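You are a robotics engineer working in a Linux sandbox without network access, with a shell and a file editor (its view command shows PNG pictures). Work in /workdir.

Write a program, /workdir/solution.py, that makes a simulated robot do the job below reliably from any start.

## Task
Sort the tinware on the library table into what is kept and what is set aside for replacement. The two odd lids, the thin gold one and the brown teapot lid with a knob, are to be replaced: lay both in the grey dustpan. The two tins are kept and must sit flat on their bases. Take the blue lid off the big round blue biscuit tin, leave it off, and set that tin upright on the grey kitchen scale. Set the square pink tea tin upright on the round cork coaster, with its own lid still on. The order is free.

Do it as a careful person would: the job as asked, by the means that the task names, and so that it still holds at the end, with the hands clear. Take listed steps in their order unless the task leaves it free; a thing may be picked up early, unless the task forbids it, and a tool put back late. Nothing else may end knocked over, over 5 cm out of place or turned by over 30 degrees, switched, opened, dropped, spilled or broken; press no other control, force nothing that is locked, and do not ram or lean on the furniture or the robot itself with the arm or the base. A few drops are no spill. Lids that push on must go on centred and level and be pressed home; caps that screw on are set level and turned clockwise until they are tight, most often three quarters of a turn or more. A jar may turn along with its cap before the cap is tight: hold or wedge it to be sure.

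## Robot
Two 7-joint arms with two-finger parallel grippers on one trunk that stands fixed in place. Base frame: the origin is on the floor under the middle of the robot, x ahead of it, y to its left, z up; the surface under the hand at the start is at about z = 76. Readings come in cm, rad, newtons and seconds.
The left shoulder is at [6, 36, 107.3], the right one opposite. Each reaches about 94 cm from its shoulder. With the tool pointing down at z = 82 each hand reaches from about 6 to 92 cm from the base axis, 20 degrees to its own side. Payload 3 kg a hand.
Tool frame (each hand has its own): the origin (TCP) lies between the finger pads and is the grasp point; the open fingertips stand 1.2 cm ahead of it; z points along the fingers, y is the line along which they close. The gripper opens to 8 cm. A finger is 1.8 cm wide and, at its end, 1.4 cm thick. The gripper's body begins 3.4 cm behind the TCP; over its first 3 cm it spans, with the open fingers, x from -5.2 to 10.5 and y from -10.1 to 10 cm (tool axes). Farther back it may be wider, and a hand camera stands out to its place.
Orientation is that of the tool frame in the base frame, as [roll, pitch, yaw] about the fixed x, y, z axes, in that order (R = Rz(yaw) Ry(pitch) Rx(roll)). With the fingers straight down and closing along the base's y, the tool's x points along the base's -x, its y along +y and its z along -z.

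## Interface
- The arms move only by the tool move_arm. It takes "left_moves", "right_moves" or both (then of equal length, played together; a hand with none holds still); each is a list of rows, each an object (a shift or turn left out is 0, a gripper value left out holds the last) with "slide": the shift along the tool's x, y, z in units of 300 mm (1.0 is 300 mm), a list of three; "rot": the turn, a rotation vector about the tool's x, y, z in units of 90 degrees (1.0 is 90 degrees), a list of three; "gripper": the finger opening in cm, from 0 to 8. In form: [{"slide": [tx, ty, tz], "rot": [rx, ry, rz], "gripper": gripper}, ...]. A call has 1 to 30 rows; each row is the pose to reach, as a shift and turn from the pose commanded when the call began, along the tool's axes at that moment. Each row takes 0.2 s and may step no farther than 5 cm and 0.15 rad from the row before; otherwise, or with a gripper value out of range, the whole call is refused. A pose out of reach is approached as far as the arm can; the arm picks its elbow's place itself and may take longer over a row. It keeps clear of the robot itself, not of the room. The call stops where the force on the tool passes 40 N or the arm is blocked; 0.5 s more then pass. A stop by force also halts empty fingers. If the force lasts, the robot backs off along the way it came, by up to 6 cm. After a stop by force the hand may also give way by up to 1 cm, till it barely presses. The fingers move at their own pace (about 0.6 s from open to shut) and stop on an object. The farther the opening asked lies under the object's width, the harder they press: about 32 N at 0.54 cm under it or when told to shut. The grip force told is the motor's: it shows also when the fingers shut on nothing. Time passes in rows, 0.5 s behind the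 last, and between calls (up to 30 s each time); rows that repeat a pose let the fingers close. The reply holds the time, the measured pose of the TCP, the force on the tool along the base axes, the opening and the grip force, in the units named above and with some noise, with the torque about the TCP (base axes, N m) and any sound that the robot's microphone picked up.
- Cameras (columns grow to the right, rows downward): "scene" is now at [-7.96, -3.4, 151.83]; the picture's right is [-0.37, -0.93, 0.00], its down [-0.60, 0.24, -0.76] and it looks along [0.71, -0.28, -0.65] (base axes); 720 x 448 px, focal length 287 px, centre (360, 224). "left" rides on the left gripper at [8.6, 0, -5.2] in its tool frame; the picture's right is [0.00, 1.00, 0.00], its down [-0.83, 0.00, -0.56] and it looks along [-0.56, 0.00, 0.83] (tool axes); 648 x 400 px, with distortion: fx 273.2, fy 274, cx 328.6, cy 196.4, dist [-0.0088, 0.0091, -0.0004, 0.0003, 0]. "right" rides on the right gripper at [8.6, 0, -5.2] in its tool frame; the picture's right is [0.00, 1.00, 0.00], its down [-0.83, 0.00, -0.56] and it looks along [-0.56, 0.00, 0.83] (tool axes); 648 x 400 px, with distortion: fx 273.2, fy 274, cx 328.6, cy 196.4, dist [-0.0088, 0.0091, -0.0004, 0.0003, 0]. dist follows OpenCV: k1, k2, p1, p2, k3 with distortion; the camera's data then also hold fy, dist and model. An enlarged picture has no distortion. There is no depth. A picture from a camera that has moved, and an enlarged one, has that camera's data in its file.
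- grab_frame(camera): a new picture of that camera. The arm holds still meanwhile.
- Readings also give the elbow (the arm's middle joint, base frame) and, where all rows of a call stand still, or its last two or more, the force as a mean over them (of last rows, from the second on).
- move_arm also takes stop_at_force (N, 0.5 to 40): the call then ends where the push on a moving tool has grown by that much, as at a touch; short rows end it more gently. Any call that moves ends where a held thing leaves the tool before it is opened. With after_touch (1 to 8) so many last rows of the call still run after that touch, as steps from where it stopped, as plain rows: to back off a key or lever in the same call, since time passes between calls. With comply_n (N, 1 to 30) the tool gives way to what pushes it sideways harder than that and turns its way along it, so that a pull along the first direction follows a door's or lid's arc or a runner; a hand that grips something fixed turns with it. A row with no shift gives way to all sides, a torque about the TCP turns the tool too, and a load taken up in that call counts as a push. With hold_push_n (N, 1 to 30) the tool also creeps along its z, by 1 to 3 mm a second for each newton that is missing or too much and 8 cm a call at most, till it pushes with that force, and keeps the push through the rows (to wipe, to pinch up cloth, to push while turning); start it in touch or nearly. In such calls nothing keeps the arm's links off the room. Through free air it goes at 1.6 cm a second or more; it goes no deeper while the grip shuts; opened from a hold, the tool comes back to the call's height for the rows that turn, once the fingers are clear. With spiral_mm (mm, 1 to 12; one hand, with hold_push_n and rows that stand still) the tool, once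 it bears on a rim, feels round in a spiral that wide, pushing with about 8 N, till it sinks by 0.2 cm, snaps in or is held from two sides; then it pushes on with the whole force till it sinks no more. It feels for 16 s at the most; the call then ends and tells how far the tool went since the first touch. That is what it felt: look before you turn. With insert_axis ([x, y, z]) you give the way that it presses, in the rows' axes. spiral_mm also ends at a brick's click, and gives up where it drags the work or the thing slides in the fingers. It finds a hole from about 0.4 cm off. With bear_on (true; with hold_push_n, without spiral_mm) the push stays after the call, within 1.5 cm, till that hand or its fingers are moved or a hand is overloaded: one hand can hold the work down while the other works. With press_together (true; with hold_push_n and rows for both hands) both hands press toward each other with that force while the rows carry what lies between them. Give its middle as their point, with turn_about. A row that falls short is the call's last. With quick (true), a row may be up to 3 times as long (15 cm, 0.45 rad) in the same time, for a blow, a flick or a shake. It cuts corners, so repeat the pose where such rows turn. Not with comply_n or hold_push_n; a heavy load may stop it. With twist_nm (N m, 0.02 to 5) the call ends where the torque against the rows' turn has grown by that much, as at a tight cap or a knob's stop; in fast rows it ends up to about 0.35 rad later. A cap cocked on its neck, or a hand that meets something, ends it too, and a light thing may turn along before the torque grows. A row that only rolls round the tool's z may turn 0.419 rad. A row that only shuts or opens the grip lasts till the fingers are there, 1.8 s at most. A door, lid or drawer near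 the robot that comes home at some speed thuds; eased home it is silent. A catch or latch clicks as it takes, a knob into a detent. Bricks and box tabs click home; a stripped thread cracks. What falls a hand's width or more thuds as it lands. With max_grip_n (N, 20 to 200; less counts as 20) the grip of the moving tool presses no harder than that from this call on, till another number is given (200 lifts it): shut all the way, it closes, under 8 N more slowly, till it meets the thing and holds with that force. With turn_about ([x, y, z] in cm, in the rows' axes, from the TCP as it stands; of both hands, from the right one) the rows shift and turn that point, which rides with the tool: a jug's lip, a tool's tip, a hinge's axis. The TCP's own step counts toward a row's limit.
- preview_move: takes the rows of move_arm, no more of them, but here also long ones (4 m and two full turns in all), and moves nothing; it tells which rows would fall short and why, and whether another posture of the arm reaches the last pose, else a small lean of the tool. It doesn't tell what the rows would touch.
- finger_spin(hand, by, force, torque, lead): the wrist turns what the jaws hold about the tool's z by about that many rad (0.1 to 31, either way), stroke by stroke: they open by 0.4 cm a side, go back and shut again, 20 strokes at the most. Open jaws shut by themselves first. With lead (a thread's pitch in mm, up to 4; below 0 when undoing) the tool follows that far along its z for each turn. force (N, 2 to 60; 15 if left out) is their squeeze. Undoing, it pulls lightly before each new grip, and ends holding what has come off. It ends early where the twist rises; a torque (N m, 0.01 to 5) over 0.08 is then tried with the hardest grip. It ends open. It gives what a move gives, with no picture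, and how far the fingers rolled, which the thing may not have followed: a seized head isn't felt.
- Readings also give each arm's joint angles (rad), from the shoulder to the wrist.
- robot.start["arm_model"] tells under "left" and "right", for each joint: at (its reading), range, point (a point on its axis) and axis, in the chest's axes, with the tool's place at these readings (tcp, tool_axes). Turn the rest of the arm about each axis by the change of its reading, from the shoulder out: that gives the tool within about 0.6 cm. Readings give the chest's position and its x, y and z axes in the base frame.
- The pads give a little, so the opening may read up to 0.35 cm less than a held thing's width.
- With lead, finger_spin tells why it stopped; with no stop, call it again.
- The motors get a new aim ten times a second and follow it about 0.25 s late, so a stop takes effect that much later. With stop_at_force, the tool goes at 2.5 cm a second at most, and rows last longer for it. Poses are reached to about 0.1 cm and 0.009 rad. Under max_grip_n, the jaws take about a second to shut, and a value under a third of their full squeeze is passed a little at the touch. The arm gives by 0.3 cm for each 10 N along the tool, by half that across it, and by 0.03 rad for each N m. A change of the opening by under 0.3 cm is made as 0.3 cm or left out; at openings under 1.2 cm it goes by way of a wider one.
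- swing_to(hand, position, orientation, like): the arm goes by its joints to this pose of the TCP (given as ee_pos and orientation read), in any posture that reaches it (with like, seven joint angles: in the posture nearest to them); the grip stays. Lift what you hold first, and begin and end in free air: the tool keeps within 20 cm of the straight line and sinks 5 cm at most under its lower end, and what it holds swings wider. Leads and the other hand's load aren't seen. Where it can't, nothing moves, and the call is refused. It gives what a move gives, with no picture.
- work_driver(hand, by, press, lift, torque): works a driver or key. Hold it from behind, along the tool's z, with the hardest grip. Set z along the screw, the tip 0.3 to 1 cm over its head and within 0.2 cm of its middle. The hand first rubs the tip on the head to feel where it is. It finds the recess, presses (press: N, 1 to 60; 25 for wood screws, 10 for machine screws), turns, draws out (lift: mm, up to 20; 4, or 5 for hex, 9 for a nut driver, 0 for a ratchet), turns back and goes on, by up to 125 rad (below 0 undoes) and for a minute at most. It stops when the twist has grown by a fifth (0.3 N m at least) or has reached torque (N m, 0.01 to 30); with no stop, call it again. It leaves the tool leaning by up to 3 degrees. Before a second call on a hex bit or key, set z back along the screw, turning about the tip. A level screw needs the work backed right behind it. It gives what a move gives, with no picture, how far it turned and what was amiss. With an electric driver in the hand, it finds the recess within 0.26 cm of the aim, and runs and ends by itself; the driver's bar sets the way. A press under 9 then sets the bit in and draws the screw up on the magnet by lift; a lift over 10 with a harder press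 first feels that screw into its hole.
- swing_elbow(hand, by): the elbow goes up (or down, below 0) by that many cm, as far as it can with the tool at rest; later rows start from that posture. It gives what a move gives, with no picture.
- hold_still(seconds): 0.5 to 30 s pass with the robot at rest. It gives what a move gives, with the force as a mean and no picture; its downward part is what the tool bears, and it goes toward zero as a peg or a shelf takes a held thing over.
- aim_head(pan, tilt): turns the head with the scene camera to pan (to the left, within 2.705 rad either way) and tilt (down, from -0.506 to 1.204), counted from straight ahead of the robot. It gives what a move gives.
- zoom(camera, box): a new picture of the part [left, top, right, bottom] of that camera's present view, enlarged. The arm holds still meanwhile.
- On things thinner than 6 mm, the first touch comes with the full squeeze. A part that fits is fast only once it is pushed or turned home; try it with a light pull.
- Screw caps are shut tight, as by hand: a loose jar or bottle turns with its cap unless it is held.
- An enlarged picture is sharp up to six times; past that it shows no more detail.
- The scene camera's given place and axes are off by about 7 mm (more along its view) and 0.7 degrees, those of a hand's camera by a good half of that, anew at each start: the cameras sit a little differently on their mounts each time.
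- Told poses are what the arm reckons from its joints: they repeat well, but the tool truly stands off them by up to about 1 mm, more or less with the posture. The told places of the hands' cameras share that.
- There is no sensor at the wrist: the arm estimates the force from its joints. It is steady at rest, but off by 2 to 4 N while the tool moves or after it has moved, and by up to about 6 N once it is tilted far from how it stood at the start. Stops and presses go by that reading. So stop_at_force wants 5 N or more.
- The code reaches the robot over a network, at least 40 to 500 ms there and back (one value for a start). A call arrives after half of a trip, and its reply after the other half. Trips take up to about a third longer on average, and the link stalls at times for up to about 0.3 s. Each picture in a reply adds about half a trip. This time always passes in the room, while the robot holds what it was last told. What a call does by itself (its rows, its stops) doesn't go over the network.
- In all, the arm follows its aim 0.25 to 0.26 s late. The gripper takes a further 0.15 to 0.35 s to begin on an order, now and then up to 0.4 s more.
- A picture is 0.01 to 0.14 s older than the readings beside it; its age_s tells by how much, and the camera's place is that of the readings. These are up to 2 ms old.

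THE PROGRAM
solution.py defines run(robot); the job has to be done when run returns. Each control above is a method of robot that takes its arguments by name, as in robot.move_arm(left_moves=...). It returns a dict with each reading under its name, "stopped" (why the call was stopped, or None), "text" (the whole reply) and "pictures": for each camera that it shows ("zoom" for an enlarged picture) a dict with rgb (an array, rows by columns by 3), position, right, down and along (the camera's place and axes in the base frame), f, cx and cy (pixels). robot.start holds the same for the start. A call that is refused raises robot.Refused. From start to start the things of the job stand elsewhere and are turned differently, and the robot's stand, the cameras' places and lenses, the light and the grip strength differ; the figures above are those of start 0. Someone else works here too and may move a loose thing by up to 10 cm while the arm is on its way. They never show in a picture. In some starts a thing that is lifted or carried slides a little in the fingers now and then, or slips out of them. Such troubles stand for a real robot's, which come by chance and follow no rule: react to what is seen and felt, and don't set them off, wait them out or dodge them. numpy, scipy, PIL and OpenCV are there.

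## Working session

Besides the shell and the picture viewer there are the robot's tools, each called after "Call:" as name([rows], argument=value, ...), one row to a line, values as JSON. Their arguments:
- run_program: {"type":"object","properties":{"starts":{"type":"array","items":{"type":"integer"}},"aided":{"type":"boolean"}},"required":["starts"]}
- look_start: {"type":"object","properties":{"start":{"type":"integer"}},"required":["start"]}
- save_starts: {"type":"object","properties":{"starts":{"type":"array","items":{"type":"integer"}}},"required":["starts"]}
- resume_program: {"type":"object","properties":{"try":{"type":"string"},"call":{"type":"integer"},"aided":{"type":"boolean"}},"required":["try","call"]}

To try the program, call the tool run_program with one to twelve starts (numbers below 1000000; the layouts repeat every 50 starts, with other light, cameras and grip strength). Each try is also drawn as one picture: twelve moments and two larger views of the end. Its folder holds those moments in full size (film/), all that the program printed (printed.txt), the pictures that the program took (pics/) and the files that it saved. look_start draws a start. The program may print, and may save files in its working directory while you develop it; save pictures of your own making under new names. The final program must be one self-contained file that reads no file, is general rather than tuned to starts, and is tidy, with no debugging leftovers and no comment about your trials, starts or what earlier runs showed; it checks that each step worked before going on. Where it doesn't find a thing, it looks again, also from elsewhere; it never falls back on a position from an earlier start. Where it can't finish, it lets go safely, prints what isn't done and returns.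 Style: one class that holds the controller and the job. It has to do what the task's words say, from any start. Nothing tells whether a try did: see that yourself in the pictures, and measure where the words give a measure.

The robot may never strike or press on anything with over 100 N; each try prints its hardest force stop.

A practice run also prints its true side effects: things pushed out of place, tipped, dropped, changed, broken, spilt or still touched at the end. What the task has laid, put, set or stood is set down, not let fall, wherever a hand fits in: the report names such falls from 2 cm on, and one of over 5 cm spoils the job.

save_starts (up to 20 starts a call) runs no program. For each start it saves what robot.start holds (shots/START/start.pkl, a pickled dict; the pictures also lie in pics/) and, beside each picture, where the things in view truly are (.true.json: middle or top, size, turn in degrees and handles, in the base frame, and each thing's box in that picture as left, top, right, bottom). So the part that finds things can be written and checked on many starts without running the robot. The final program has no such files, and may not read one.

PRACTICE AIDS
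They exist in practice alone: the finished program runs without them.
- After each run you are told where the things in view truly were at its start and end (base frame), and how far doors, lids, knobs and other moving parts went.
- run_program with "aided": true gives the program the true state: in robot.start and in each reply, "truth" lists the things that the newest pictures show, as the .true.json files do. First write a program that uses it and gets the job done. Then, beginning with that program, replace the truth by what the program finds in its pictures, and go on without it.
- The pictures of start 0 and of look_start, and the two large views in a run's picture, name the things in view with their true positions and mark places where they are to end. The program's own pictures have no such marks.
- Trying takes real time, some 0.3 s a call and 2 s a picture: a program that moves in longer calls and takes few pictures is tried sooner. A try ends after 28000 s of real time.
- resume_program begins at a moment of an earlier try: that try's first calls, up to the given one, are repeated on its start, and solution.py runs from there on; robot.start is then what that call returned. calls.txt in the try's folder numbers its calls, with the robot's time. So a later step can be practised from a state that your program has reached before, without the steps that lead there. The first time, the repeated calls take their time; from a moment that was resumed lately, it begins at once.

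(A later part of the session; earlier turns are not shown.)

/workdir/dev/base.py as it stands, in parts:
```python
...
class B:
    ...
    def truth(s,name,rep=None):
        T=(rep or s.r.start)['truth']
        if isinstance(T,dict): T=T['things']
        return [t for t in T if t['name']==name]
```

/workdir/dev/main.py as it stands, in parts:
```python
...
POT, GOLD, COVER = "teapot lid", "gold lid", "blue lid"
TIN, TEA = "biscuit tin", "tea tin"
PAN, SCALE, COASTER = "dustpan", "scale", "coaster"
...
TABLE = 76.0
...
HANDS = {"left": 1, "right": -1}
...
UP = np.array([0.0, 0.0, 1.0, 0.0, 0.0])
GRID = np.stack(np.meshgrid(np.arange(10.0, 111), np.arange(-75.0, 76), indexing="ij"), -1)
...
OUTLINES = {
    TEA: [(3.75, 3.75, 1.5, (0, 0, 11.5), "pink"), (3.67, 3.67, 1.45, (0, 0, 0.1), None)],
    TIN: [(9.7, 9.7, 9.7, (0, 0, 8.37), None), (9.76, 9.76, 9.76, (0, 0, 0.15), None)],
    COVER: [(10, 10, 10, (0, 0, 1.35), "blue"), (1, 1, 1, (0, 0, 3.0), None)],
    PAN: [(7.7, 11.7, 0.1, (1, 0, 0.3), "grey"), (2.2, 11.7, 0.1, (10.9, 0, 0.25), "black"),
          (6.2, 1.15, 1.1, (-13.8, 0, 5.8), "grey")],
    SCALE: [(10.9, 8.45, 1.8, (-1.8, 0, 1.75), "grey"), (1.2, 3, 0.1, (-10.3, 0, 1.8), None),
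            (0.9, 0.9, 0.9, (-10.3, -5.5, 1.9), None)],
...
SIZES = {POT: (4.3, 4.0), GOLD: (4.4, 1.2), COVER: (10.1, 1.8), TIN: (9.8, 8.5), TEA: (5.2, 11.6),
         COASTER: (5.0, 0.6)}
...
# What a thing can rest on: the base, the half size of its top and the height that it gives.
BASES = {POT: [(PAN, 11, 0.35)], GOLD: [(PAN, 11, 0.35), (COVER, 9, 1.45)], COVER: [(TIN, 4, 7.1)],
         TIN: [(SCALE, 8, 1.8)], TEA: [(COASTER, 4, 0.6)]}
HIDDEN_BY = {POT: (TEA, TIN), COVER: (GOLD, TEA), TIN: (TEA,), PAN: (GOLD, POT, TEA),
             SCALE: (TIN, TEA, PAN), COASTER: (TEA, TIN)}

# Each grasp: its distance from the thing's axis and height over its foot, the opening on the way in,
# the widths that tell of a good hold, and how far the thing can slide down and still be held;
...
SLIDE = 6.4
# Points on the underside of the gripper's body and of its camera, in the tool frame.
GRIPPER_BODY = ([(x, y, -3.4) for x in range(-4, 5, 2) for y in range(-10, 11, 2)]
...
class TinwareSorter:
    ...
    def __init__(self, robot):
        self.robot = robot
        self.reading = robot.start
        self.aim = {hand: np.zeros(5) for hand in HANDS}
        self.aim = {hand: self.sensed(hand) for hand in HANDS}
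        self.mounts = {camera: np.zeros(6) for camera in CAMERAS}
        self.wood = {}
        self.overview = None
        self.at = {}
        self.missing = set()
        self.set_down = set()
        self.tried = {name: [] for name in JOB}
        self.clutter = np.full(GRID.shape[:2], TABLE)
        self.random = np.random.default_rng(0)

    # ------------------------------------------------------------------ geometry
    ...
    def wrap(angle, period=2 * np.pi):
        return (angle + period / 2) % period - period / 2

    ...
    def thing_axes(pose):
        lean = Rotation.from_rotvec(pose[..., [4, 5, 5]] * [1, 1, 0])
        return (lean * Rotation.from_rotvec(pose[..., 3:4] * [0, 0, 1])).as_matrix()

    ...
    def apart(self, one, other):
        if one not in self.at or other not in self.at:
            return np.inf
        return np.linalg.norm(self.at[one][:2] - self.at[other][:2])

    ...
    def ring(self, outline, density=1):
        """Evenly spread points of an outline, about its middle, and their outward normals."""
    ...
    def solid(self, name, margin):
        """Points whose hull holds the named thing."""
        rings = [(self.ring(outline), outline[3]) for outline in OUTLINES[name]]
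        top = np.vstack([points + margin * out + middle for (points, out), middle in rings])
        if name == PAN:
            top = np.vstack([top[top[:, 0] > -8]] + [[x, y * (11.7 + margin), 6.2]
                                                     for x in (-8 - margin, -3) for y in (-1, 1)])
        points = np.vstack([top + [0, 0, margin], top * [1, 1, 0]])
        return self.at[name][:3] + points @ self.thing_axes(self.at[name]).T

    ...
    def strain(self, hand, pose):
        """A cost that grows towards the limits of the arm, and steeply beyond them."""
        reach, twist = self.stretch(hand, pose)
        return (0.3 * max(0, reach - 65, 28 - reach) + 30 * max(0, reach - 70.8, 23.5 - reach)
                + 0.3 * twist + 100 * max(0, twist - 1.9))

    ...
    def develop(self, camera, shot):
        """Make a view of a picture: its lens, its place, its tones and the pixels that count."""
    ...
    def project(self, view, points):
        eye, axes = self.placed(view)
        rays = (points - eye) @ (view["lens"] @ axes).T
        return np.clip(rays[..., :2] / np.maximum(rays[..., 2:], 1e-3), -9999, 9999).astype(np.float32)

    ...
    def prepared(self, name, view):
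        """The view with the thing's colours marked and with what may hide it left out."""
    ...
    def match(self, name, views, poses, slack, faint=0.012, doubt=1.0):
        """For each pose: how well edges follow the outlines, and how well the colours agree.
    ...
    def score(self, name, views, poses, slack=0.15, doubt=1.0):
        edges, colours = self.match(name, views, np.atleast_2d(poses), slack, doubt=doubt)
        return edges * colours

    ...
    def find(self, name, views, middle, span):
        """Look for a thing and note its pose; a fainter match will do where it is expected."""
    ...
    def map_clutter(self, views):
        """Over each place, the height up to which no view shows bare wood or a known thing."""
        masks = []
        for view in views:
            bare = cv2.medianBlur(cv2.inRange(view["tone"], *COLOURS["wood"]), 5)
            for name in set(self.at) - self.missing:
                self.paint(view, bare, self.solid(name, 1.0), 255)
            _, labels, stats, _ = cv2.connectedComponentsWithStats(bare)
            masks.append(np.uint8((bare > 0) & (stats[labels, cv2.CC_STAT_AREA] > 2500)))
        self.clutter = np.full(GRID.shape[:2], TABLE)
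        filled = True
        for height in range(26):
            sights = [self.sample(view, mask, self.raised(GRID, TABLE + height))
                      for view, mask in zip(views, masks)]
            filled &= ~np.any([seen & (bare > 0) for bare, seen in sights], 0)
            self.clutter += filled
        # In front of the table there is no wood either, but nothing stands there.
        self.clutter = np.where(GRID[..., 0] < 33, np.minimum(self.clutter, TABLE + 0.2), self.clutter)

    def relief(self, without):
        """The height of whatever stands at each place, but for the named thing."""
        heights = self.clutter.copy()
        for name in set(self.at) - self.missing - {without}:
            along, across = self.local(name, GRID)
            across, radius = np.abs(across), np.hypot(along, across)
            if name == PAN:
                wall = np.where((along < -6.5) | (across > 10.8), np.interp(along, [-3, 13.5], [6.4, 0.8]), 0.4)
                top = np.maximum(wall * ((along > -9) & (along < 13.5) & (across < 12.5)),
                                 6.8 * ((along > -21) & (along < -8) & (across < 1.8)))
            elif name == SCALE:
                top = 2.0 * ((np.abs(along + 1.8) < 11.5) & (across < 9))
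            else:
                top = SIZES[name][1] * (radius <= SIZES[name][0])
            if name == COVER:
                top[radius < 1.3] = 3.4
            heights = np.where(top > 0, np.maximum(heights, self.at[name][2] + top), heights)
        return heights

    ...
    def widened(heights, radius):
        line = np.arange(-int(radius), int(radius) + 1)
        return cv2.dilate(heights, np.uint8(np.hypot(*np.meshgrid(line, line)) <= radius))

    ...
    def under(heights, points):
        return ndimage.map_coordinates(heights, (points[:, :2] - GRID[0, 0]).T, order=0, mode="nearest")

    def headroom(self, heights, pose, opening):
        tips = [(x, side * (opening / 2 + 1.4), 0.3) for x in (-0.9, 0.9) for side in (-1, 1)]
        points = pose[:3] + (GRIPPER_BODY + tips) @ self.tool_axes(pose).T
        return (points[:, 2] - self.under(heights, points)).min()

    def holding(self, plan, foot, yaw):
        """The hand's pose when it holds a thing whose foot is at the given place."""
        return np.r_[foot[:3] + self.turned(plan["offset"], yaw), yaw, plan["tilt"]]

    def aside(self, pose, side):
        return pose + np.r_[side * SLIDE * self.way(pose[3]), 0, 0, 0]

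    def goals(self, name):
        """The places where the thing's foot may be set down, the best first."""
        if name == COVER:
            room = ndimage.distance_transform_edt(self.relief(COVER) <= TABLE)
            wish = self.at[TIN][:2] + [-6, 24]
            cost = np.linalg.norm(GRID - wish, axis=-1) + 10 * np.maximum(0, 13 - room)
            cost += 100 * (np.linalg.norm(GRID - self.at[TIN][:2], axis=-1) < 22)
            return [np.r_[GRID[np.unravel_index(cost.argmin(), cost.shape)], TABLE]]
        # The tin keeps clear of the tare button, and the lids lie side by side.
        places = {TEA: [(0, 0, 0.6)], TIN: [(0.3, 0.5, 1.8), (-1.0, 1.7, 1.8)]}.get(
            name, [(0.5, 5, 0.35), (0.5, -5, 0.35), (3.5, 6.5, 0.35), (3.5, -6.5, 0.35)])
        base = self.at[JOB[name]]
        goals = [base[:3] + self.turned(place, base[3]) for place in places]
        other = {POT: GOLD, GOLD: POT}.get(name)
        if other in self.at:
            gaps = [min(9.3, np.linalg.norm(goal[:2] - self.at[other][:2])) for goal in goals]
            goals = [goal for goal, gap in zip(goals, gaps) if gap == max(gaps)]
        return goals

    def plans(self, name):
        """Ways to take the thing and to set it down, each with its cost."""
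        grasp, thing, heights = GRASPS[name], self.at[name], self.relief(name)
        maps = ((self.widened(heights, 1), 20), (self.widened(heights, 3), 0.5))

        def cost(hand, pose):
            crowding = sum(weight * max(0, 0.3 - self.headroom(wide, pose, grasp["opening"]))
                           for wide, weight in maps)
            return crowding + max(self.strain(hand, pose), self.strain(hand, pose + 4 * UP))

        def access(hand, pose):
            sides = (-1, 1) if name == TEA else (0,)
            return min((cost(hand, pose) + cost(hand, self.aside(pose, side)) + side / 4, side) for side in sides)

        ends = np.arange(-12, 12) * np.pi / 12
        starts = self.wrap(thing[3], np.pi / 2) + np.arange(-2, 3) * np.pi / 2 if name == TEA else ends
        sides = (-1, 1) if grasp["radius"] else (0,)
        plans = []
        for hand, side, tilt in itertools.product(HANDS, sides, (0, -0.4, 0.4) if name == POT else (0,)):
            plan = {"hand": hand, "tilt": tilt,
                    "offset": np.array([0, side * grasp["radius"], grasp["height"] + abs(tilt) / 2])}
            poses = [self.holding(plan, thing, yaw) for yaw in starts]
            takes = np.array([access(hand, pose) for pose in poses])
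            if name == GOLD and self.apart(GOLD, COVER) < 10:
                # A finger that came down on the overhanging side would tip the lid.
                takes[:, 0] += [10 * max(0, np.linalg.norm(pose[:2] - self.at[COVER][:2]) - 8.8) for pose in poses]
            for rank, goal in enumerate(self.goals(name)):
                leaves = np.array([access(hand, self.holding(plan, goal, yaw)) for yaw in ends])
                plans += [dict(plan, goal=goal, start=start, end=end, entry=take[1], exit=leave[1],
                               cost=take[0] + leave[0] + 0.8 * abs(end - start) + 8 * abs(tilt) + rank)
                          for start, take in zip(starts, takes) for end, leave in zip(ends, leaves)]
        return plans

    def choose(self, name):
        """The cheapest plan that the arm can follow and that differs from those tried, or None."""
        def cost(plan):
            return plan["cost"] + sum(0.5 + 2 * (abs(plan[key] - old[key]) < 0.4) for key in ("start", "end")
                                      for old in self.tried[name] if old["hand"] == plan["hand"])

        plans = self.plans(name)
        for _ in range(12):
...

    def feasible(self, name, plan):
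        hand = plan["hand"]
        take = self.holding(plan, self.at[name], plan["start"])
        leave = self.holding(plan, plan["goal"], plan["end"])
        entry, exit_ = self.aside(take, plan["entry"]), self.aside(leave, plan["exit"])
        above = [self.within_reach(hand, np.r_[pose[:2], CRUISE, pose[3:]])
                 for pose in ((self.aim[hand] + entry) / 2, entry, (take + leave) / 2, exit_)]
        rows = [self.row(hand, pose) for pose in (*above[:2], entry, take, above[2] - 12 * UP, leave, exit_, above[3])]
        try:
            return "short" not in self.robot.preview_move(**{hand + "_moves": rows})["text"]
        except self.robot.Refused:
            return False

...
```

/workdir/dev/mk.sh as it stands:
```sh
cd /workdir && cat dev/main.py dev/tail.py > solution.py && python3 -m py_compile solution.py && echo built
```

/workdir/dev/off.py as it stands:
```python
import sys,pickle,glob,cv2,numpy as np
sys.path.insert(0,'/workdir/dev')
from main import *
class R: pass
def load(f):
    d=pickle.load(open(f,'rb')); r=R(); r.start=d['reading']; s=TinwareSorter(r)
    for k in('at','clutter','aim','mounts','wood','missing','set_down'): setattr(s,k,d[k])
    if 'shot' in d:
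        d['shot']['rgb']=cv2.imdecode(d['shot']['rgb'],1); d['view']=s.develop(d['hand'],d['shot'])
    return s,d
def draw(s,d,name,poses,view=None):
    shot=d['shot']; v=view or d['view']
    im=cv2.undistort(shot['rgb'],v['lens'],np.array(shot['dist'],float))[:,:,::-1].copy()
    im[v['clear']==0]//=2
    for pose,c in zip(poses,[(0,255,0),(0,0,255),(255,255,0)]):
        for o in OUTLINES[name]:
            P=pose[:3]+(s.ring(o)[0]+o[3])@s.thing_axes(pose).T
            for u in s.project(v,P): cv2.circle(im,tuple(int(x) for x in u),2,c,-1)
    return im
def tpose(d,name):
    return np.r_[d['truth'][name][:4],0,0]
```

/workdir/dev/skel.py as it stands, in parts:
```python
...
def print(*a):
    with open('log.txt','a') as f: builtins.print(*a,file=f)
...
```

```bash
cd /workdir && sed -i 's/if name in PERIODS else \[\]),\*(\[.tilt/if name in PERIODS and len(p)>3 else []),*(["tilt/; s/\*(\["tilt.,float/*(["tilt",float/' dev/tail.py && grep -n 'len(p)>3' dev/tail.py && sh dev/mk.sh && python3 dev/sum.py 015 | grep -vE 'File|~~|Traceback|IndexError|try:|super|self\.|firm =|_log|return _r'
```

```text
35:        return _r(p[:3]-t[:3]),*(['yaw',_r(np.degrees(s.wrap(p[3]-t[3],PERIODS[name])),1)] if name in PERIODS and len(p)>3 else []),*(["tilt",float(t[4])] if t[4] else [])
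built
== 015_start0
   ~^^^
   plans gold:r10 teapot:l6 blue:l0 biscuit:l2 tea:l0 | touches 0.32 -0.20 0.06 -0.11 -0.02 0.12 | previews failed 6
== 015_start2
   approach True ([-0.0, -0.08, 0.0],) shows 0.37 0.34 0.46 call 59
   STOP right at [62.9, -23.15, 82.95, -1.0, 0.4] to [59.3, -25.16, 87.4, -0.97, 0.4] row 6 the held thing left the tool call 62 held teapot lid
   in_hand False w 0.0 f 25.0 [0.0, 0.0, 3.8]   call 62
   in_hand False w 0.0 f 25.0 [0.0, 0.0, 3.8]   call 62
   approach True ([-0.09, -0.08, 0.0],) shows 0.37 0.40 0.47 call 76
   STOP right at [40.89, -37.29, 84.36, -0.51, 0.4] to [35.53, -40.73, 81.4, -0.26, 0.4] row 6 the held thing left the tool call 81 held teapot lid
   in_hand False w 0.0 f 25.0 [0.0, 0.0, 3.8]   call 81
   in_hand False w 0.0 f 25.0 [0.0, 0.0, 3.8]   call 81
   ~^^^
   plans gold:r2 teapot:r6 teapot:r9 teapot:r5 blue:l0 biscuit:l63 biscuit:l64 tea:r0 | touches 0.21 0.00 0.08 -0.15 0.53 -0.09 0.02 | previews failed 0
== 015_start3
   FIND dustpan scene True 0.67 ([1.12, -0.27, 0.0], 'yaw', -1.3) call 22 survey
   STOP right at [46.73, -45.07, 79.85, 0.26, -0.01] to [46.78, -45.07, 79.65, 0.26, -0.0] row 18 the force on the tool changed by as much as was asked call 46 held gold lid
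   FIND dustpan scene True 0.57 ([0.99, -0.21, 0.0], 'yaw', -1.4) call 52 survey
   FIND dustpan scene True 0.54 ([0.99, -0.25, 0.0], 'yaw', -1.5) call 74 survey
   FIND dustpan scene True 0.57 ([0.99, -0.25, 0.0], 'yaw', -1.5) call 98 survey
   in_hand True w 0.47 f 30.4 [0.6, -9.45, 5.9] ([-0.03, -0.06, 0.93], 'tilt', 2.0) shows 0.68 call 112
   in_hand True w 0.47 f 30.1 [0.6, -9.45, 5.9] ([-0.03, 0.03, 0.92], 'tilt', 2.0) shows 0.68 call 116
   FIND dustpan scene True 0.59 ([1.09, -0.23, 0.0], 'yaw', -1.1) call 128 survey
   ~^^^
   plans gold:r31 teapot:l4 blue:r2 biscuit:l3 tea:r0 | touches 0.26 0.26 0.03 -0.21 -0.14 0.16 | previews failed 0
== 015_start4
   ~^^^
   plans gold:r2 teapot:l4 blue:l0 biscuit:l5 tea:l0 | touches 0.28 -0.09 -0.01 -0.10 -0.04 0.20 | previews failed 0
== 015_start6
   ~^^^
   plans gold:l4 teapot:l1 blue:l1 biscuit:l1 tea:r-0 | touches 0.34 -0.28 0.06 -0.10 -0.04 -0.07 | previews failed 0
== 015_start9
   STOP right at [44.6, 0.68, 90.36, 0.0, -0.0] to [44.27, -5.16, 90.4, 0.0, 0.0] row 6 the held thing left the tool call 37 held gold lid
   in_hand False w 0.0 f 27.1 [0.1, -4.35, 1.6] ([4.39, 0.53, 12.96], 'tilt', 171.0)  call 37
   in_hand False w 0.0 f 27.1 [0.1, -4.35, 1.6] ([4.39, 0.53, 12.96], 'tilt', 171.0)  call 37
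   STOP left at [36.57, 2.19, 82.68, -1.05, -0.01] to [36.33, 2.26, 78.3, -1.05, -0.0] row 5 the force on the tool changed by as much as was asked call 50 approach gold lid
   in_hand False w 0.0 f 27.4 [0.0, -4.35, 1.4] ([0.21, 0.02, 1.9], 'tilt', 180.0) shows 0.17 call 57
   in_hand False w 0.0 f 27.4 [0.0, -4.35, 1.4] ([0.21, 0.02, 1.9], 'tilt', 180.0) shows 0.18 call 58
   in_hand False w 0.0 f 27.4 [0.0, -4.35, 1.4] ([0.21, 0.02, 1.9], 'tilt', 180.0) shows 0.14 call 59
   STOP right at [37.92, 0.59, 83.09, -0.52, -0.0] to [38.01, 0.62, 78.3, -0.52, 0.0] row 3 the force on the tool changed by as much as was asked call 72 approach gold lid
   approach False ([0.1, -0.01, 0.0], 'tilt', 180.0) shows 0.87 0.43 call 73
   in_hand False w 0.0 f 27.1 [0.0, -4.35, 1.4] ([-0.06, 0.18, 1.97], 'tilt', 180.0) shows 0.12 call 91
   in_hand False w 0.0 f 27.1 [0.0, -4.35, 1.4] ([-0.06, 0.18, 1.97], 'tilt', 180.0) shows 0.12 call 92
   in_hand False w 0.0 f 27.1 [0.0, -4.35, 1.4] ([-0.06, 0.18, 1.97], 'tilt', 180.0) shows 0.11 call 93
   FIND gold lid right False 0.18 ([0.0, 0.02, 0.0], 'tilt', 180.0) call 102 approach gold lid
   approach False ([0.0, 0.02, 0.0], 'tilt', 180.0)  call 102
   STOP left at [36.39, 6.75, 83.22, -2.09, -0.0] to [36.37, 6.73, 78.3, -2.09, -0.0] row 3 the force on the tool changed by as much as was asked call 114 approach gold lid
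   approach False ([-0.05, 0.15, 0.0], 'tilt', 180.0) shows 0.87 0.81 call 115
   FIND teapot lid scene True 0.93 ([-26.21, -15.28, 0.35],) call 141 survey
   FIND blue lid scene True 0.92 ([-5.95, 24.08, -7.1],) call 164 survey
   FIND teapot lid scene True 0.93 ([-26.21, -15.27, 0.35],) call 164 survey
   in_hand True w 0.44 f 34.9 [0.7, -9.44, 6.2] ([0.11, 0.77, 2.94],) shows 0.72 call 176
   in_hand True w 0.44 f 35.0 [0.8, -9.44, 6.2] ([5.32, -0.93, 3.92],) shows 0.70 call 178
   in_hand True w 0.44 f 35.3 [0.7, -9.44, 6.2] ([12.13, -3.36, 5.92],) shows 0.70 call 180
   in_hand True w 0.44 f 35.0 [0.7, -9.44, 6.1] ([19.05, -5.76, 5.98],) shows 0.71 call 182
   in_hand True w 0.44 f 34.8 [0.7, -9.44, 6.1] ([25.92, -8.17, 5.93],) shows 0.72 call 184
   in_hand True w 0.44 f 34.8 [0.7, -9.44, 6.1] ([32.94, -10.56, 6.0],) shows 0.68 call 186
   FIND biscuit tin scene True 0.88 ([33.19, -10.63, 1.8],) call 194 survey
   FIND blue lid scene True 0.92 ([-5.95, 24.08, -7.1],) call 194 survey
   FIND teapot lid scene True 0.93 ([-26.21, -15.27, 0.35],) call 194 survey
   ~^^^
   plans gold:r2 gold:l298 gold:r298 gold:l298 gold:r298 gold:l299 teapot:l3 blue:l0 biscuit:l3 tea:r-0 | touches 0.29 0.63 5.68 0.63 5.54 0.14 -0.10 -0.05 0.16 | previews failed 1/workdir/dev/sum.py:18: DeprecationWarning: 'count' is passed as positional argument
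  l=re.sub(r"\{.*?\} ","",l,1) if l.startswith('STOP') else l
```

View /workdir/runs/015_start9/film.png

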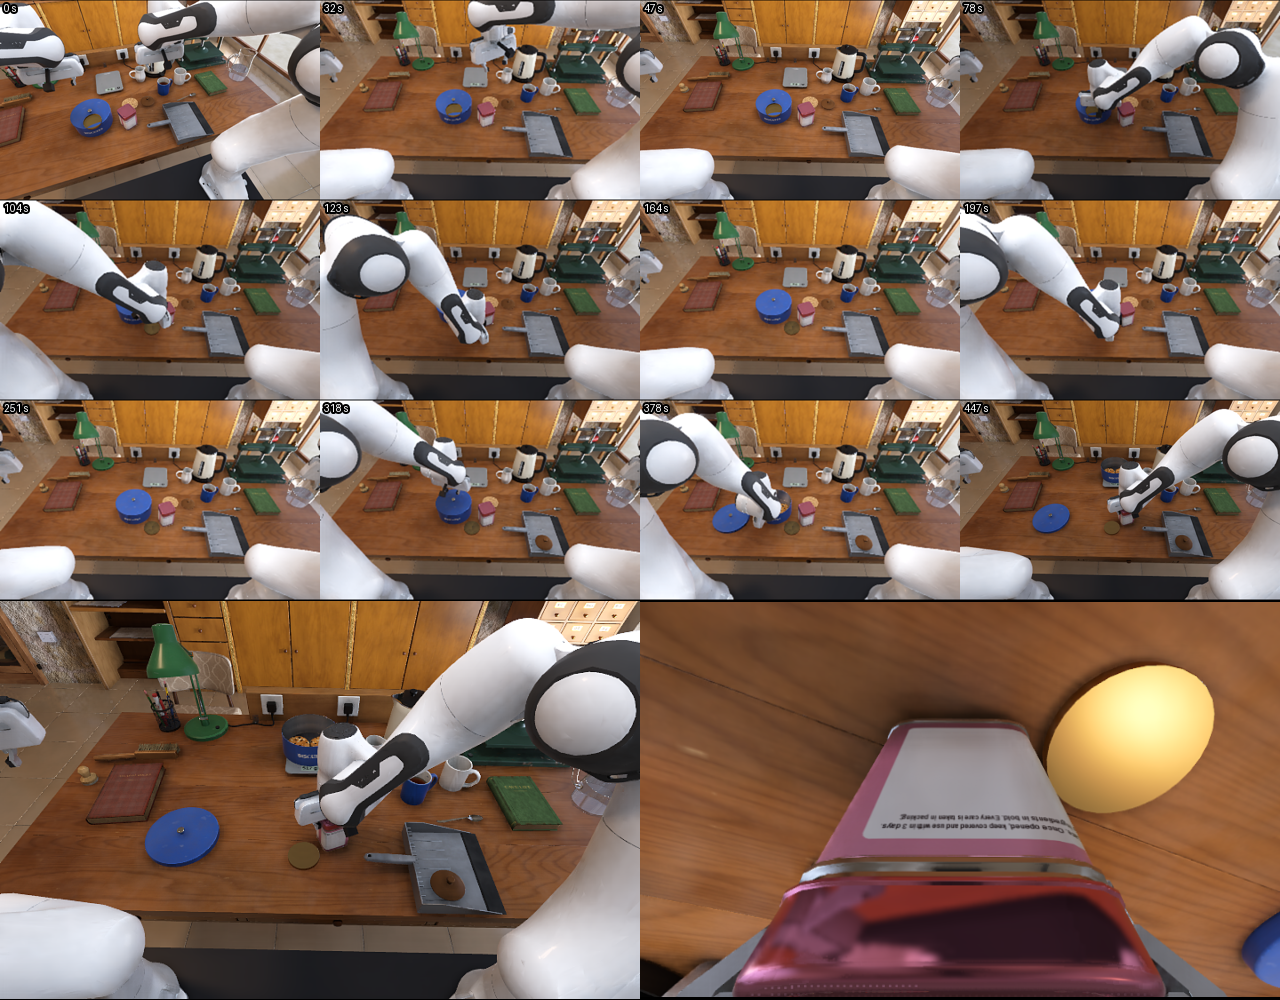

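```bash
cd /workdir && sed -i 's/l,1) if l.startswith/l,count=1) if l.startswith/' dev/sum.py; grep -E 'survey|plan gold' runs/015_start9/log.txt | cut -c1-190; python3 - <<'E'
import json,numpy as np
T=json.load(open('runs/015_start9/truth.json'))
last=None
for k in T:
    g=np.round(T[k]['truth'].get('gold lid'),1).tolist()
    if g!=last: print(k,T[k]['tag'],g)
    last=g
E
```

```text
survey t=47 call 22 tea tin 0.86, biscuit tin 0.92, blue lid 0.89, dustpan 0.76, scale 0.79, gold lid 0.90, teapot lid 0.68, coaster 0.64 
plan gold lid {'hand': 'right', 'tilt': 0.0, 'offset': [0.0, -4.35, 1.4], 'goal': [41.84, -32.3, 76.35], 'start': 0.0, 'end': 0.0, 'entry': 0.0, 'exit': 0.0, 'cost': 2.39}
survey t=90 call 42 tea tin 0.86, biscuit tin 0.94, blue lid 0.87, dustpan 0.76, scale 0.79, gold lid 0.78, teapot lid 0.68, coaster 0.64 
plan gold lid {'hand': 'left', 'tilt': 0.0, 'offset': [0.0, -4.35, 1.4], 'goal': [31.84, -32.46, 76.35], 'start': -1.05, 'end': 0.0, 'entry': 0.0, 'exit': 0.0, 'cost': 297.77}
survey t=137 call 64 tea tin 0.86, biscuit tin 0.94, blue lid 0.92, dustpan 0.76, scale 0.79, gold lid 0.79, teapot lid 0.67, coaster 0.64 
plan gold lid {'hand': 'right', 'tilt': 0.0, 'offset': [0.0, -4.35, 1.4], 'goal': [41.83, -32.31, 76.35], 'start': -0.52, 'end': 0.0, 'entry': 0.0, 'exit': 0.0, 'cost': 297.93}
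survey t=164 call 76 tea tin 0.86, biscuit tin 0.94, blue lid 0.92, dustpan 0.76, scale 0.79, gold lid 0.78, teapot lid 0.68, coaster 0.64 
plan gold lid {'hand': 'left', 'tilt': 0.0, 'offset': [0.0, -4.35, 1.4], 'goal': [31.78, -32.45, 76.35], 'start': -1.57, 'end': 0.0, 'entry': 0.0, 'exit': 0.0, 'cost': 298.5}
survey t=202 call 98 tea tin 0.86, biscuit tin 0.94, blue lid 0.92, dustpan 0.76, scale 0.80, gold lid 0.79, teapot lid 0.68, coaster 0.64 
plan gold lid {'hand': 'right', 'tilt': 0.0, 'offset': [0.0, -4.35, 1.4], 'goal': [41.78, -32.34, 76.35], 'start': 1.57, 'end': 0.0, 'entry': 0.0, 'exit': 0.0, 'cost': 298.42}
survey t=222 call 105 tea tin 0.86, biscuit tin 0.94, blue lid 0.92, dustpan 0.76, scale 0.80, gold lid 0.79, teapot lid 0.68, coaster 0.64 
plan gold lid {'hand': 'left', 'tilt': 0.0, 'offset': [0.0, -4.35, 1.4], 'goal': [31.81, -32.46, 76.35], 'start': -2.09, 'end': 0.0, 'entry': 0.0, 'exit': 0.0, 'cost': 299.27}
survey t=252 call 119 tea tin 0.85, biscuit tin 0.94, blue lid 0.92, dustpan 0.76, scale 0.79, gold lid 0.79, teapot lid 0.69, coaster 0.62 
  FIND teapot lid scene True 0.93 ([-26.21, -15.28, 0.35],) call 141 survey
survey t=304 call 141 tea tin 0.85, biscuit tin 0.94, blue lid 0.92, dustpan 0.76, scale 0.79, gold lid 0.79, teapot lid 0.93, coaster 0.63 
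  FIND blue lid scene True 0.92 ([-5.95, 24.08, -7.1],) call 164 survey
  FIND teapot lid scene True 0.93 ([-26.21, -15.27, 0.35],) call 164 survey
survey t=356 call 164 tea tin 0.86, biscuit tin 0.92, blue lid 0.92, dustpan 0.75, scale 0.79, gold lid 0.80, teapot lid 0.93, coaster 0.62 
  FIND biscuit tin scene True 0.88 ([33.19, -10.63, 1.8],) call 194 survey
  FIND blue lid scene True 0.92 ([-5.95, 24.08, -7.1],) call 194 survey
  FIND teapot lid scene True 0.93 ([-26.21, -15.27, 0.35],) call 194 survey
survey t=416 call 194 tea tin 0.87, biscuit tin 0.88, blue lid 0.92, dustpan 0.76, scale 0.45, gold lid 0.80, teapot lid 0.93, coaster 0.62 
5  [45.2, 14.0, 84.4, -1.6, 4.0]
36 held gold lid [45.3, 14.0, 85.6, -1.6, 4.0]
41 survey [40.1, 4.4, 76.0, 2.1, 180.0]
88 approach gold lid [40.2, 4.4, 76.0, 2.1, 180.0]
```

```bash
cd /workdir && cat >> dev/off.py <<'E'
import json,os
def head(run,state,k=0):
    """k-th pair of head zooms of a run, with a saved state"""
    s,d=load(state); Z=sorted(glob.glob(run+'/pics/*_zoom.png'))[2:]
    vs=[]
    for f in Z[2*k:2*k+2]:
        c=json.load(open(f[:-3]+'json')); c['rgb']=cv2.imread(f)[:,:,::-1]
        c.setdefault('position',c.get('pos')); v=s.develop('scene',c); v['rgb']=c['rgb']; vs.append(v)
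    return s,d,vs
def over(s,v,name,poses,im=None):
    im=v['rgb'][:,:,::-1].copy() if im is None else im
    for pose,c in zip(poses,[(0,255,0),(0,0,255),(255,255,0)]):
        for o in OUTLINES[name]:
            for u in s.project(v,pose[:3]+(s.ring(o,2)[0]+o[3])@s.thing_axes(pose).T): cv2.circle(im,tuple(int(round(x)) for x in u),1,c,-1)
    return im
def crop(s,v,im,p,half,k=2):
    u=s.project(v,np.array(p,float)).astype(int); x0,y0=max(0,u[0]-half),max(0,u[1]-half)
    out=np.zeros((2*half,2*half,3),np.uint8); c=im[y0:y0+2*half,x0:x0+2*half]; out[:c.shape[0],:c.shape[1]]=c
    return cv2.resize(out,None,fx=k,fy=k,interpolation=cv2.INTER_CUBIC)
E
cat > dev/t5.py <<'E'
from off import *
run='/workdir/runs/015_start3'
s,d,vs=head(run,sorted(glob.glob(run+'/plan*'))[0])
print(vs[1]['rgb'].shape, s.mounts['scene'].round(2))
t=tpose(d,PAN); e=s.at[PAN]
pv=[s.prepared(PAN,v) for v in vs]
for a in np.linspace(-0.5,1.5,9):
    p=t+(e-t)*a; print(a,[np.round(x[0],2) for x in s.match(PAN,pv,p[None],0.15)],np.round(s.match(PAN,pv,p[None],0.1,0.08)[0],2))
a=crop(s,vs[1],over(s,vs[1],PAN,[e,t]),t[:3]+[0,4,2],150)
b=crop(s,vs[1],vs[1]['rgb'][:,:,::-1],t[:3]+[0,4,2],150)
cv2.imwrite('/workdir/dev/o.png',np.hstack([a,b]))
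E
cd dev; python3 t5.py
```

```text
(448, 720, 3) [-0.68  0.33  0.    0.03  0.01 -0.67]
-0.5 [np.float64(0.13), np.float64(0.47)] [0.06]
-0.25 [np.float64(-0.01), np.float64(0.59)] [-0.02]
0.0 [np.float64(0.61), np.float64(1.0)] [0.44]
0.25 [np.float64(0.01), np.float64(0.81)] [-0.01]
0.5 [np.float64(0.16), np.float64(0.52)] [0.11]
0.75 [np.float64(-0.06), np.float64(0.63)] [-0.04]
1.0 [np.float64(0.67), np.float64(1.0)] [0.52]
1.25 [np.float64(0.01), np.float64(0.82)] [-0.01]
1.5 [np.float64(0.18), np.float64(0.48)] [0.12]
```

View /workdir/dev/o.png

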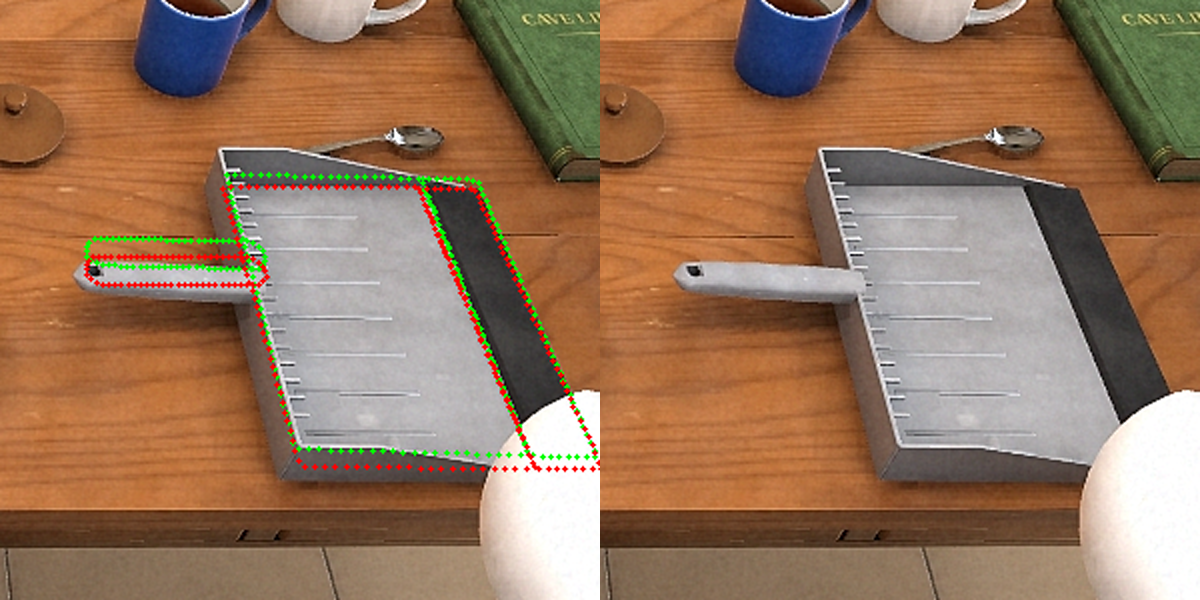

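```bash
cd /workdir && cat > dev/t6.py <<'E'
from off import *
D=[]
for run in sorted(glob.glob('/workdir/runs/01[45]_*')):
    s,d,vs=head(run,sorted(glob.glob(run+'/plan*'))[0]); D.append((s,tpose(d,PAN),[vs[1]]))
def mk(p,c): return (p[0],p[1],c,(p[2],0,p[3]),None)
def sc(o):
    OUTLINES[PAN]=[o]
    return np.mean([s.match(PAN,v,t[None],0.12,0.04)[0][0] for s,t,v in D])
for label,p,c,free in (('foot',[10.3,12,2.7,0.1],0.1,3),('top',[2.4,11.9,-5.3,6.3],0.1,4),('handle',[6.2,1.15,-13.8,5.8],1.1,4),('lip',[2.2,11.7,10.9,0.25],0.1,3),('floor',[7.7,11.7,1,0.3],0.1,3)):
    p=np.array(p,float); best=sc(mk(p,c)); b0=best
    for step in (0.6,0.3,0.15,0.07):
        for _ in range(2):
            for dv in [np.eye(4)[i] for i in range(free)]+[np.array([.5,0,.5,0]),np.array([.5,0,-.5,0])]:
                for sg in (1,-1):
                    q=p+sg*step*dv; v=sc(mk(q,c))
                    if v>best: best,p=v,q
    print(label,p.round(2),round(b0,2),round(best,2))
E
cd dev; time python3 t6.py
```

```text
foot [10.82 12.3   2.56  0.1 ] 0.46 0.62
top [ 3.15 11.3  -5.6   5.93] -0.04 0.22
handle [  6.54   1.08 -14.28   5.12] 0.49 0.7
lip [ 2.16 12.07 11.01  0.25] 0.7 0.72
floor [ 7.78 12.15  0.92  0.3 ] 0.56 0.64
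real	0m2.706s
user	0m2.641s
sys	0m0.184s
```

```bash
cd /workdir && sed -i "s/for label,p,c,free in .*/for label,p,c,free in [('top',[0.2,12,x,z],0.1,4) for x,z in ((-8.1,6.0),(-8.1,5.5),(-7.6,6.4))]:/" dev/t6.py && cd dev && python3 t6.py && cat > t7.py <<'E'
from off import *
D=[]
for run in sorted(glob.glob('/workdir/runs/01[45]_*')):
    P=sorted(glob.glob(run+'/plan*'))
    for k in (0,2):
        s,d,vs=head(run,P[k],k); D.append((s,tpose(d,PAN),vs))
old=OUTLINES[PAN]
new=[(7.75, 12.1, 0.1, (0.9, 0, 0.3), "grey"), (2.15, 12.1, 0.1, (11, 0, 0.25), "black"),(6.5, 1.1, 1.1, (-14.3, 0, 5.1), "grey"),(10.8, 12.3, 0.1, (2.55, 0, 0.1), None)]
for O in (old,new,new+[eval(sys.argv[1])]):
    OUTLINES[PAN]=O; E=[]
    for s,t,vs in D:
        s.at.pop(PAN,None); ok=s.find(PAN,vs,(60,0),62); p=s.at.get(PAN,t*9)
        E.append([*np.abs(p[:2]-t[:2]),abs(np.degrees(s.wrap(p[3]-t[3]))),s.score(PAN,[s.prepared(PAN,v) for v in vs],p)[0]])
    E=np.array(E); print(E.mean(0).round(2),E.max(0).round(2),E[:,3].min().round(2))
E
python3 t7.py "(0.2,12,0.1,(-8.1,0,6),None)"
```

```text
top [ 0.88 10.73 -8.02  6.37] 0.0 0.26
top [ 0.02 12.31 -8.28  4.74] 0.23 0.67
top [ 0.76 12.98 -8.01  6.11] -0.07 0.24
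[0.29 0.14 0.74 0.73] [1.12 0.3  1.5  0.8 ] 0.6
[0.09 0.1  0.25 0.77] [0.37 0.24 0.59 0.84] 0.64
[12.81 12.5   0.58  0.63] [305.6  295.2    8.     0.78] 0.15
```

```bash
cd /workdir && python3 - <<'E'
p='dev/main.py'; s=open(p).read()
def rep(a,b):
    global s
    assert s.count(a)==1,(s.count(a),a)
    s=s.replace(a,b)
def cut(a,b,new):
    global s
    i=s.index(a); j=s.index(b,i); s=s[:i]+new+s[j:]
cut('    PAN: [(7.7, 11.7','    SCALE: [(10.9','''    PAN: [(7.75, 12.1, 0.1, (0.9, 0, 0.3), "grey"), (2.15, 12.1, 0.1, (11, 0, 0.25), "black"),
          (6.5, 1.1, 1.1, (-14.3, 0, 5.1), "grey"), (10.8, 12.3, 0.1, (2.55, 0, 0.1), None)],
''')
cut('BASES = {','HIDDEN_BY','''BASES = {POT: [(PAN, 11, 0.35), (COASTER, 4, 0.6)],
         GOLD: [(PAN, 11, 0.35), (COASTER, 4, 0.6), (TEA, 3.5, 11.55), (COVER, 9, 1.45)],
         COVER: [(TIN, 9, 7.9), (TIN, 1.5, 7.1)], TIN: [(SCALE, 8, 1.8)], TEA: [(COASTER, 4, 0.6)]}
''')
cut('# Each grasp:',"# Points on the underside",'''# Each grasp: where the fingers may be, seen from the thing's foot along the hand's heading; the
# opening on the way in; the widths that tell of a good hold; and how far the thing can slide down
# in it.  A gold lid that lies on its rim has no wall to pinch, and is taken across a chord.
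GRASPS = {
    GOLD: [dict(offsets=[(0, 4.35, 1.4), (0, -4.35, 1.4)], opening=2.4, widths=(-0.1, 0.7), slack=0.8),
           dict(offsets=[(3.3, 0, 1.4), (-3.3, 0, 1.4)], opening=8.0, widths=(5.5, 7.85), slack=0)],
    POT: [dict(offsets=[(0, 0, 3.6)], opening=5.0, widths=(1.4, 2.3), slack=0)],
    COVER: [dict(offsets=[(0, 0, 3.2)], opening=5.0, widths=(1.5, 2.4), slack=0)],
    TIN: [dict(offsets=[(0, 9.47, 6.2), (0, -9.47, 6.2)], opening=3.2, widths=(0.12, 1.2), slack=3.5)],
    TEA: [dict(offsets=[(0, 0, 8.7)], opening=8.0, widths=(6.9, 7.7), slack=2.0)],
}
# How high each thing is carried over whatever lies under it.
CLEARANCES = {GOLD: 1.2, POT: 1.2, COVER: 2.2, TIN: 3.0, TEA: 0.9}
# The tea tin's lid is wider than the jaws open, so they slide in under it from this far aside.
SLIDE = 6.4
''')
rep('''        self.clutter = np.full(GRID.shape[:2], TABLE)
        self.random''','''        self.clutter = np.full(GRID.shape[:2], TABLE)
        self.void = np.zeros(GRID.shape[:2], bool)
        self.random''')
rep('''        self.clutter = np.where(GRID[..., 0] < 33, np.minimum(self.clutter, TABLE + 0.2), self.clutter)
''','''        self.void = (self.clutter > TABLE) & (GRID[..., 0] < 33)
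        self.clutter[self.void] = TABLE
''')
rep("self.relief(COVER) <= TABLE)","(self.relief(COVER) <= TABLE) & ~self.void)")
rep("np.interp(along, [-3, 13.5], [6.4, 0.8]), 0.4)","np.interp(along, [-3, 13.5], [5.2, 0.8]), 0.4)")
rep("(along < -6.5) | (across > 10.8)","(along < -7) | (across > 11.3)")
rep("[[x, y * (11.7 + margin), 6.2]","[[x, y * (12.3 + margin), 5.5]")
cut('    def plans(self','    def feasible(self','''    def plans(self, name):
        """Ways to take the thing and to set it down, each with its cost."""
        thing, heights = self.at[name], self.relief(name)
        near, wide = self.widened(heights, 1), self.widened(heights, 3)
        floor = self.widened(heights, SIZES[name][0] - 0.5)

        def cost(plan, pose):
            crowding = sum(weight * max(0, 0.3 - self.headroom(tops, pose, plan["opening"]))
                           for tops, weight in ((near, 20), (wide, 0.5)))
            return crowding + max(self.strain(plan["hand"], pose), self.strain(plan["hand"], pose + 4 * UP))

        def access(plan, pose):
            if name != TEA:
                return 2 * cost(plan, pose), 0
            return min((cost(plan, pose) + cost(plan, self.aside(pose, side)) + side / 4, side) for side in (-1, 1))

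        ends = np.arange(-12, 12) * np.pi / 12
        starts = self.wrap(thing[3], np.pi / 2) + np.arange(-2, 3) * np.pi / 2 if name == TEA else ends
        tilts = (0, -0.4, 0.4) if name == POT else (0,)
        plans = []
        for (kind, grasp), hand, tilt in itertools.product(enumerate(GRASPS[name]), HANDS, tilts):
            for offset in grasp["offsets"] + np.array([0, 0, abs(tilt) / 2]):
                plan = dict(grasp, kind=kind, hand=hand, tilt=tilt, offset=offset, depth=offset[2])
                poses = [self.holding(plan, thing, yaw) for yaw in starts]
                takes = np.array([access(plan, pose) for pose in poses])
                if name == GOLD and self.apart(GOLD, COVER) < 10:
                    # A finger that came down on the overhanging side would tip the lid.
                    takes[:, 0] += [10 * max(0, np.linalg.norm(pose[:2] - self.at[COVER][:2]) - 8.8) for pose in poses]
                for rank, goal in enumerate(self.goals(name)):
                    leaves = [access(plan, self.holding(plan, goal, yaw)) for yaw in ends]
                    taken = 100 * max(0, self.under(floor, goal[None])[0] - goal[2] - 0.3)
                    plans += [dict(plan, goal=goal, start=start, end=end, entry=take[1], exit=leave[1],
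                                   cost=take[0] + leave[0] + taken + 0.8 * abs(end - start) + 8 * abs(tilt)
                                   + 6 * kind + rank)
                              for start, take in zip(starts, takes) for end, leave in zip(ends, leaves)]
        return plans

    def choose(self, name):
        """The cheapest plan that the arm can follow and that differs from those tried, or None."""
        failed = list(self.tried[name])

        def cost(plan):
            return plan["cost"] + sum(4 + (plan["hand"] == old["hand"]) * (1 + 2 * (abs(plan["start"] - old["start"]) < 0.4)
                                                                         + 2 * (abs(plan["end"] - old["end"]) < 0.4))
                                      for old in failed if old["kind"] == plan["kind"] or name != GOLD)

        plans = self.plans(name)
        for _ in range(12):
            plan = min(plans, key=cost)
            if self.feasible(name, plan):
                return plan
            failed.append(plan)
        return None

''')
open(p,'w').write(s)
E
grep -n 'GRASPS\[' dev/main.py | cut -c1-170
```

```text
648:        for (kind, grasp), hand, tilt in itertools.product(enumerate(GRASPS[name]), HANDS, tilts):
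697:        hand, heights, clearance = plan["hand"], self.relief(name), GRASPS[name]["clearance"]
731:        self.grip(hand, GRASPS[name]["opening"])
761:        least, most = GRASPS[name]["widths"]
766:        hand, grasp = plan["hand"], GRASPS[name]
788:        hand, depth, pace = plan["hand"], plan["offset"][2], GRASPS[name]["pace"]
813:            self.grip(hand, GRASPS[name]["opening"])
816:            pose[2] = min(pose[2], self.rest_height(TEA, pose[:2]) + GRASPS[TEA]["height"])
843:            self.move(hand, self.aim[hand] + GRASPS[name]["lift"] * UP, pace=0.4)
844:        firm = self.in_hand(name, plan) and plan["offset"][2] < GRASPS[name]["height"] + 1.5
```

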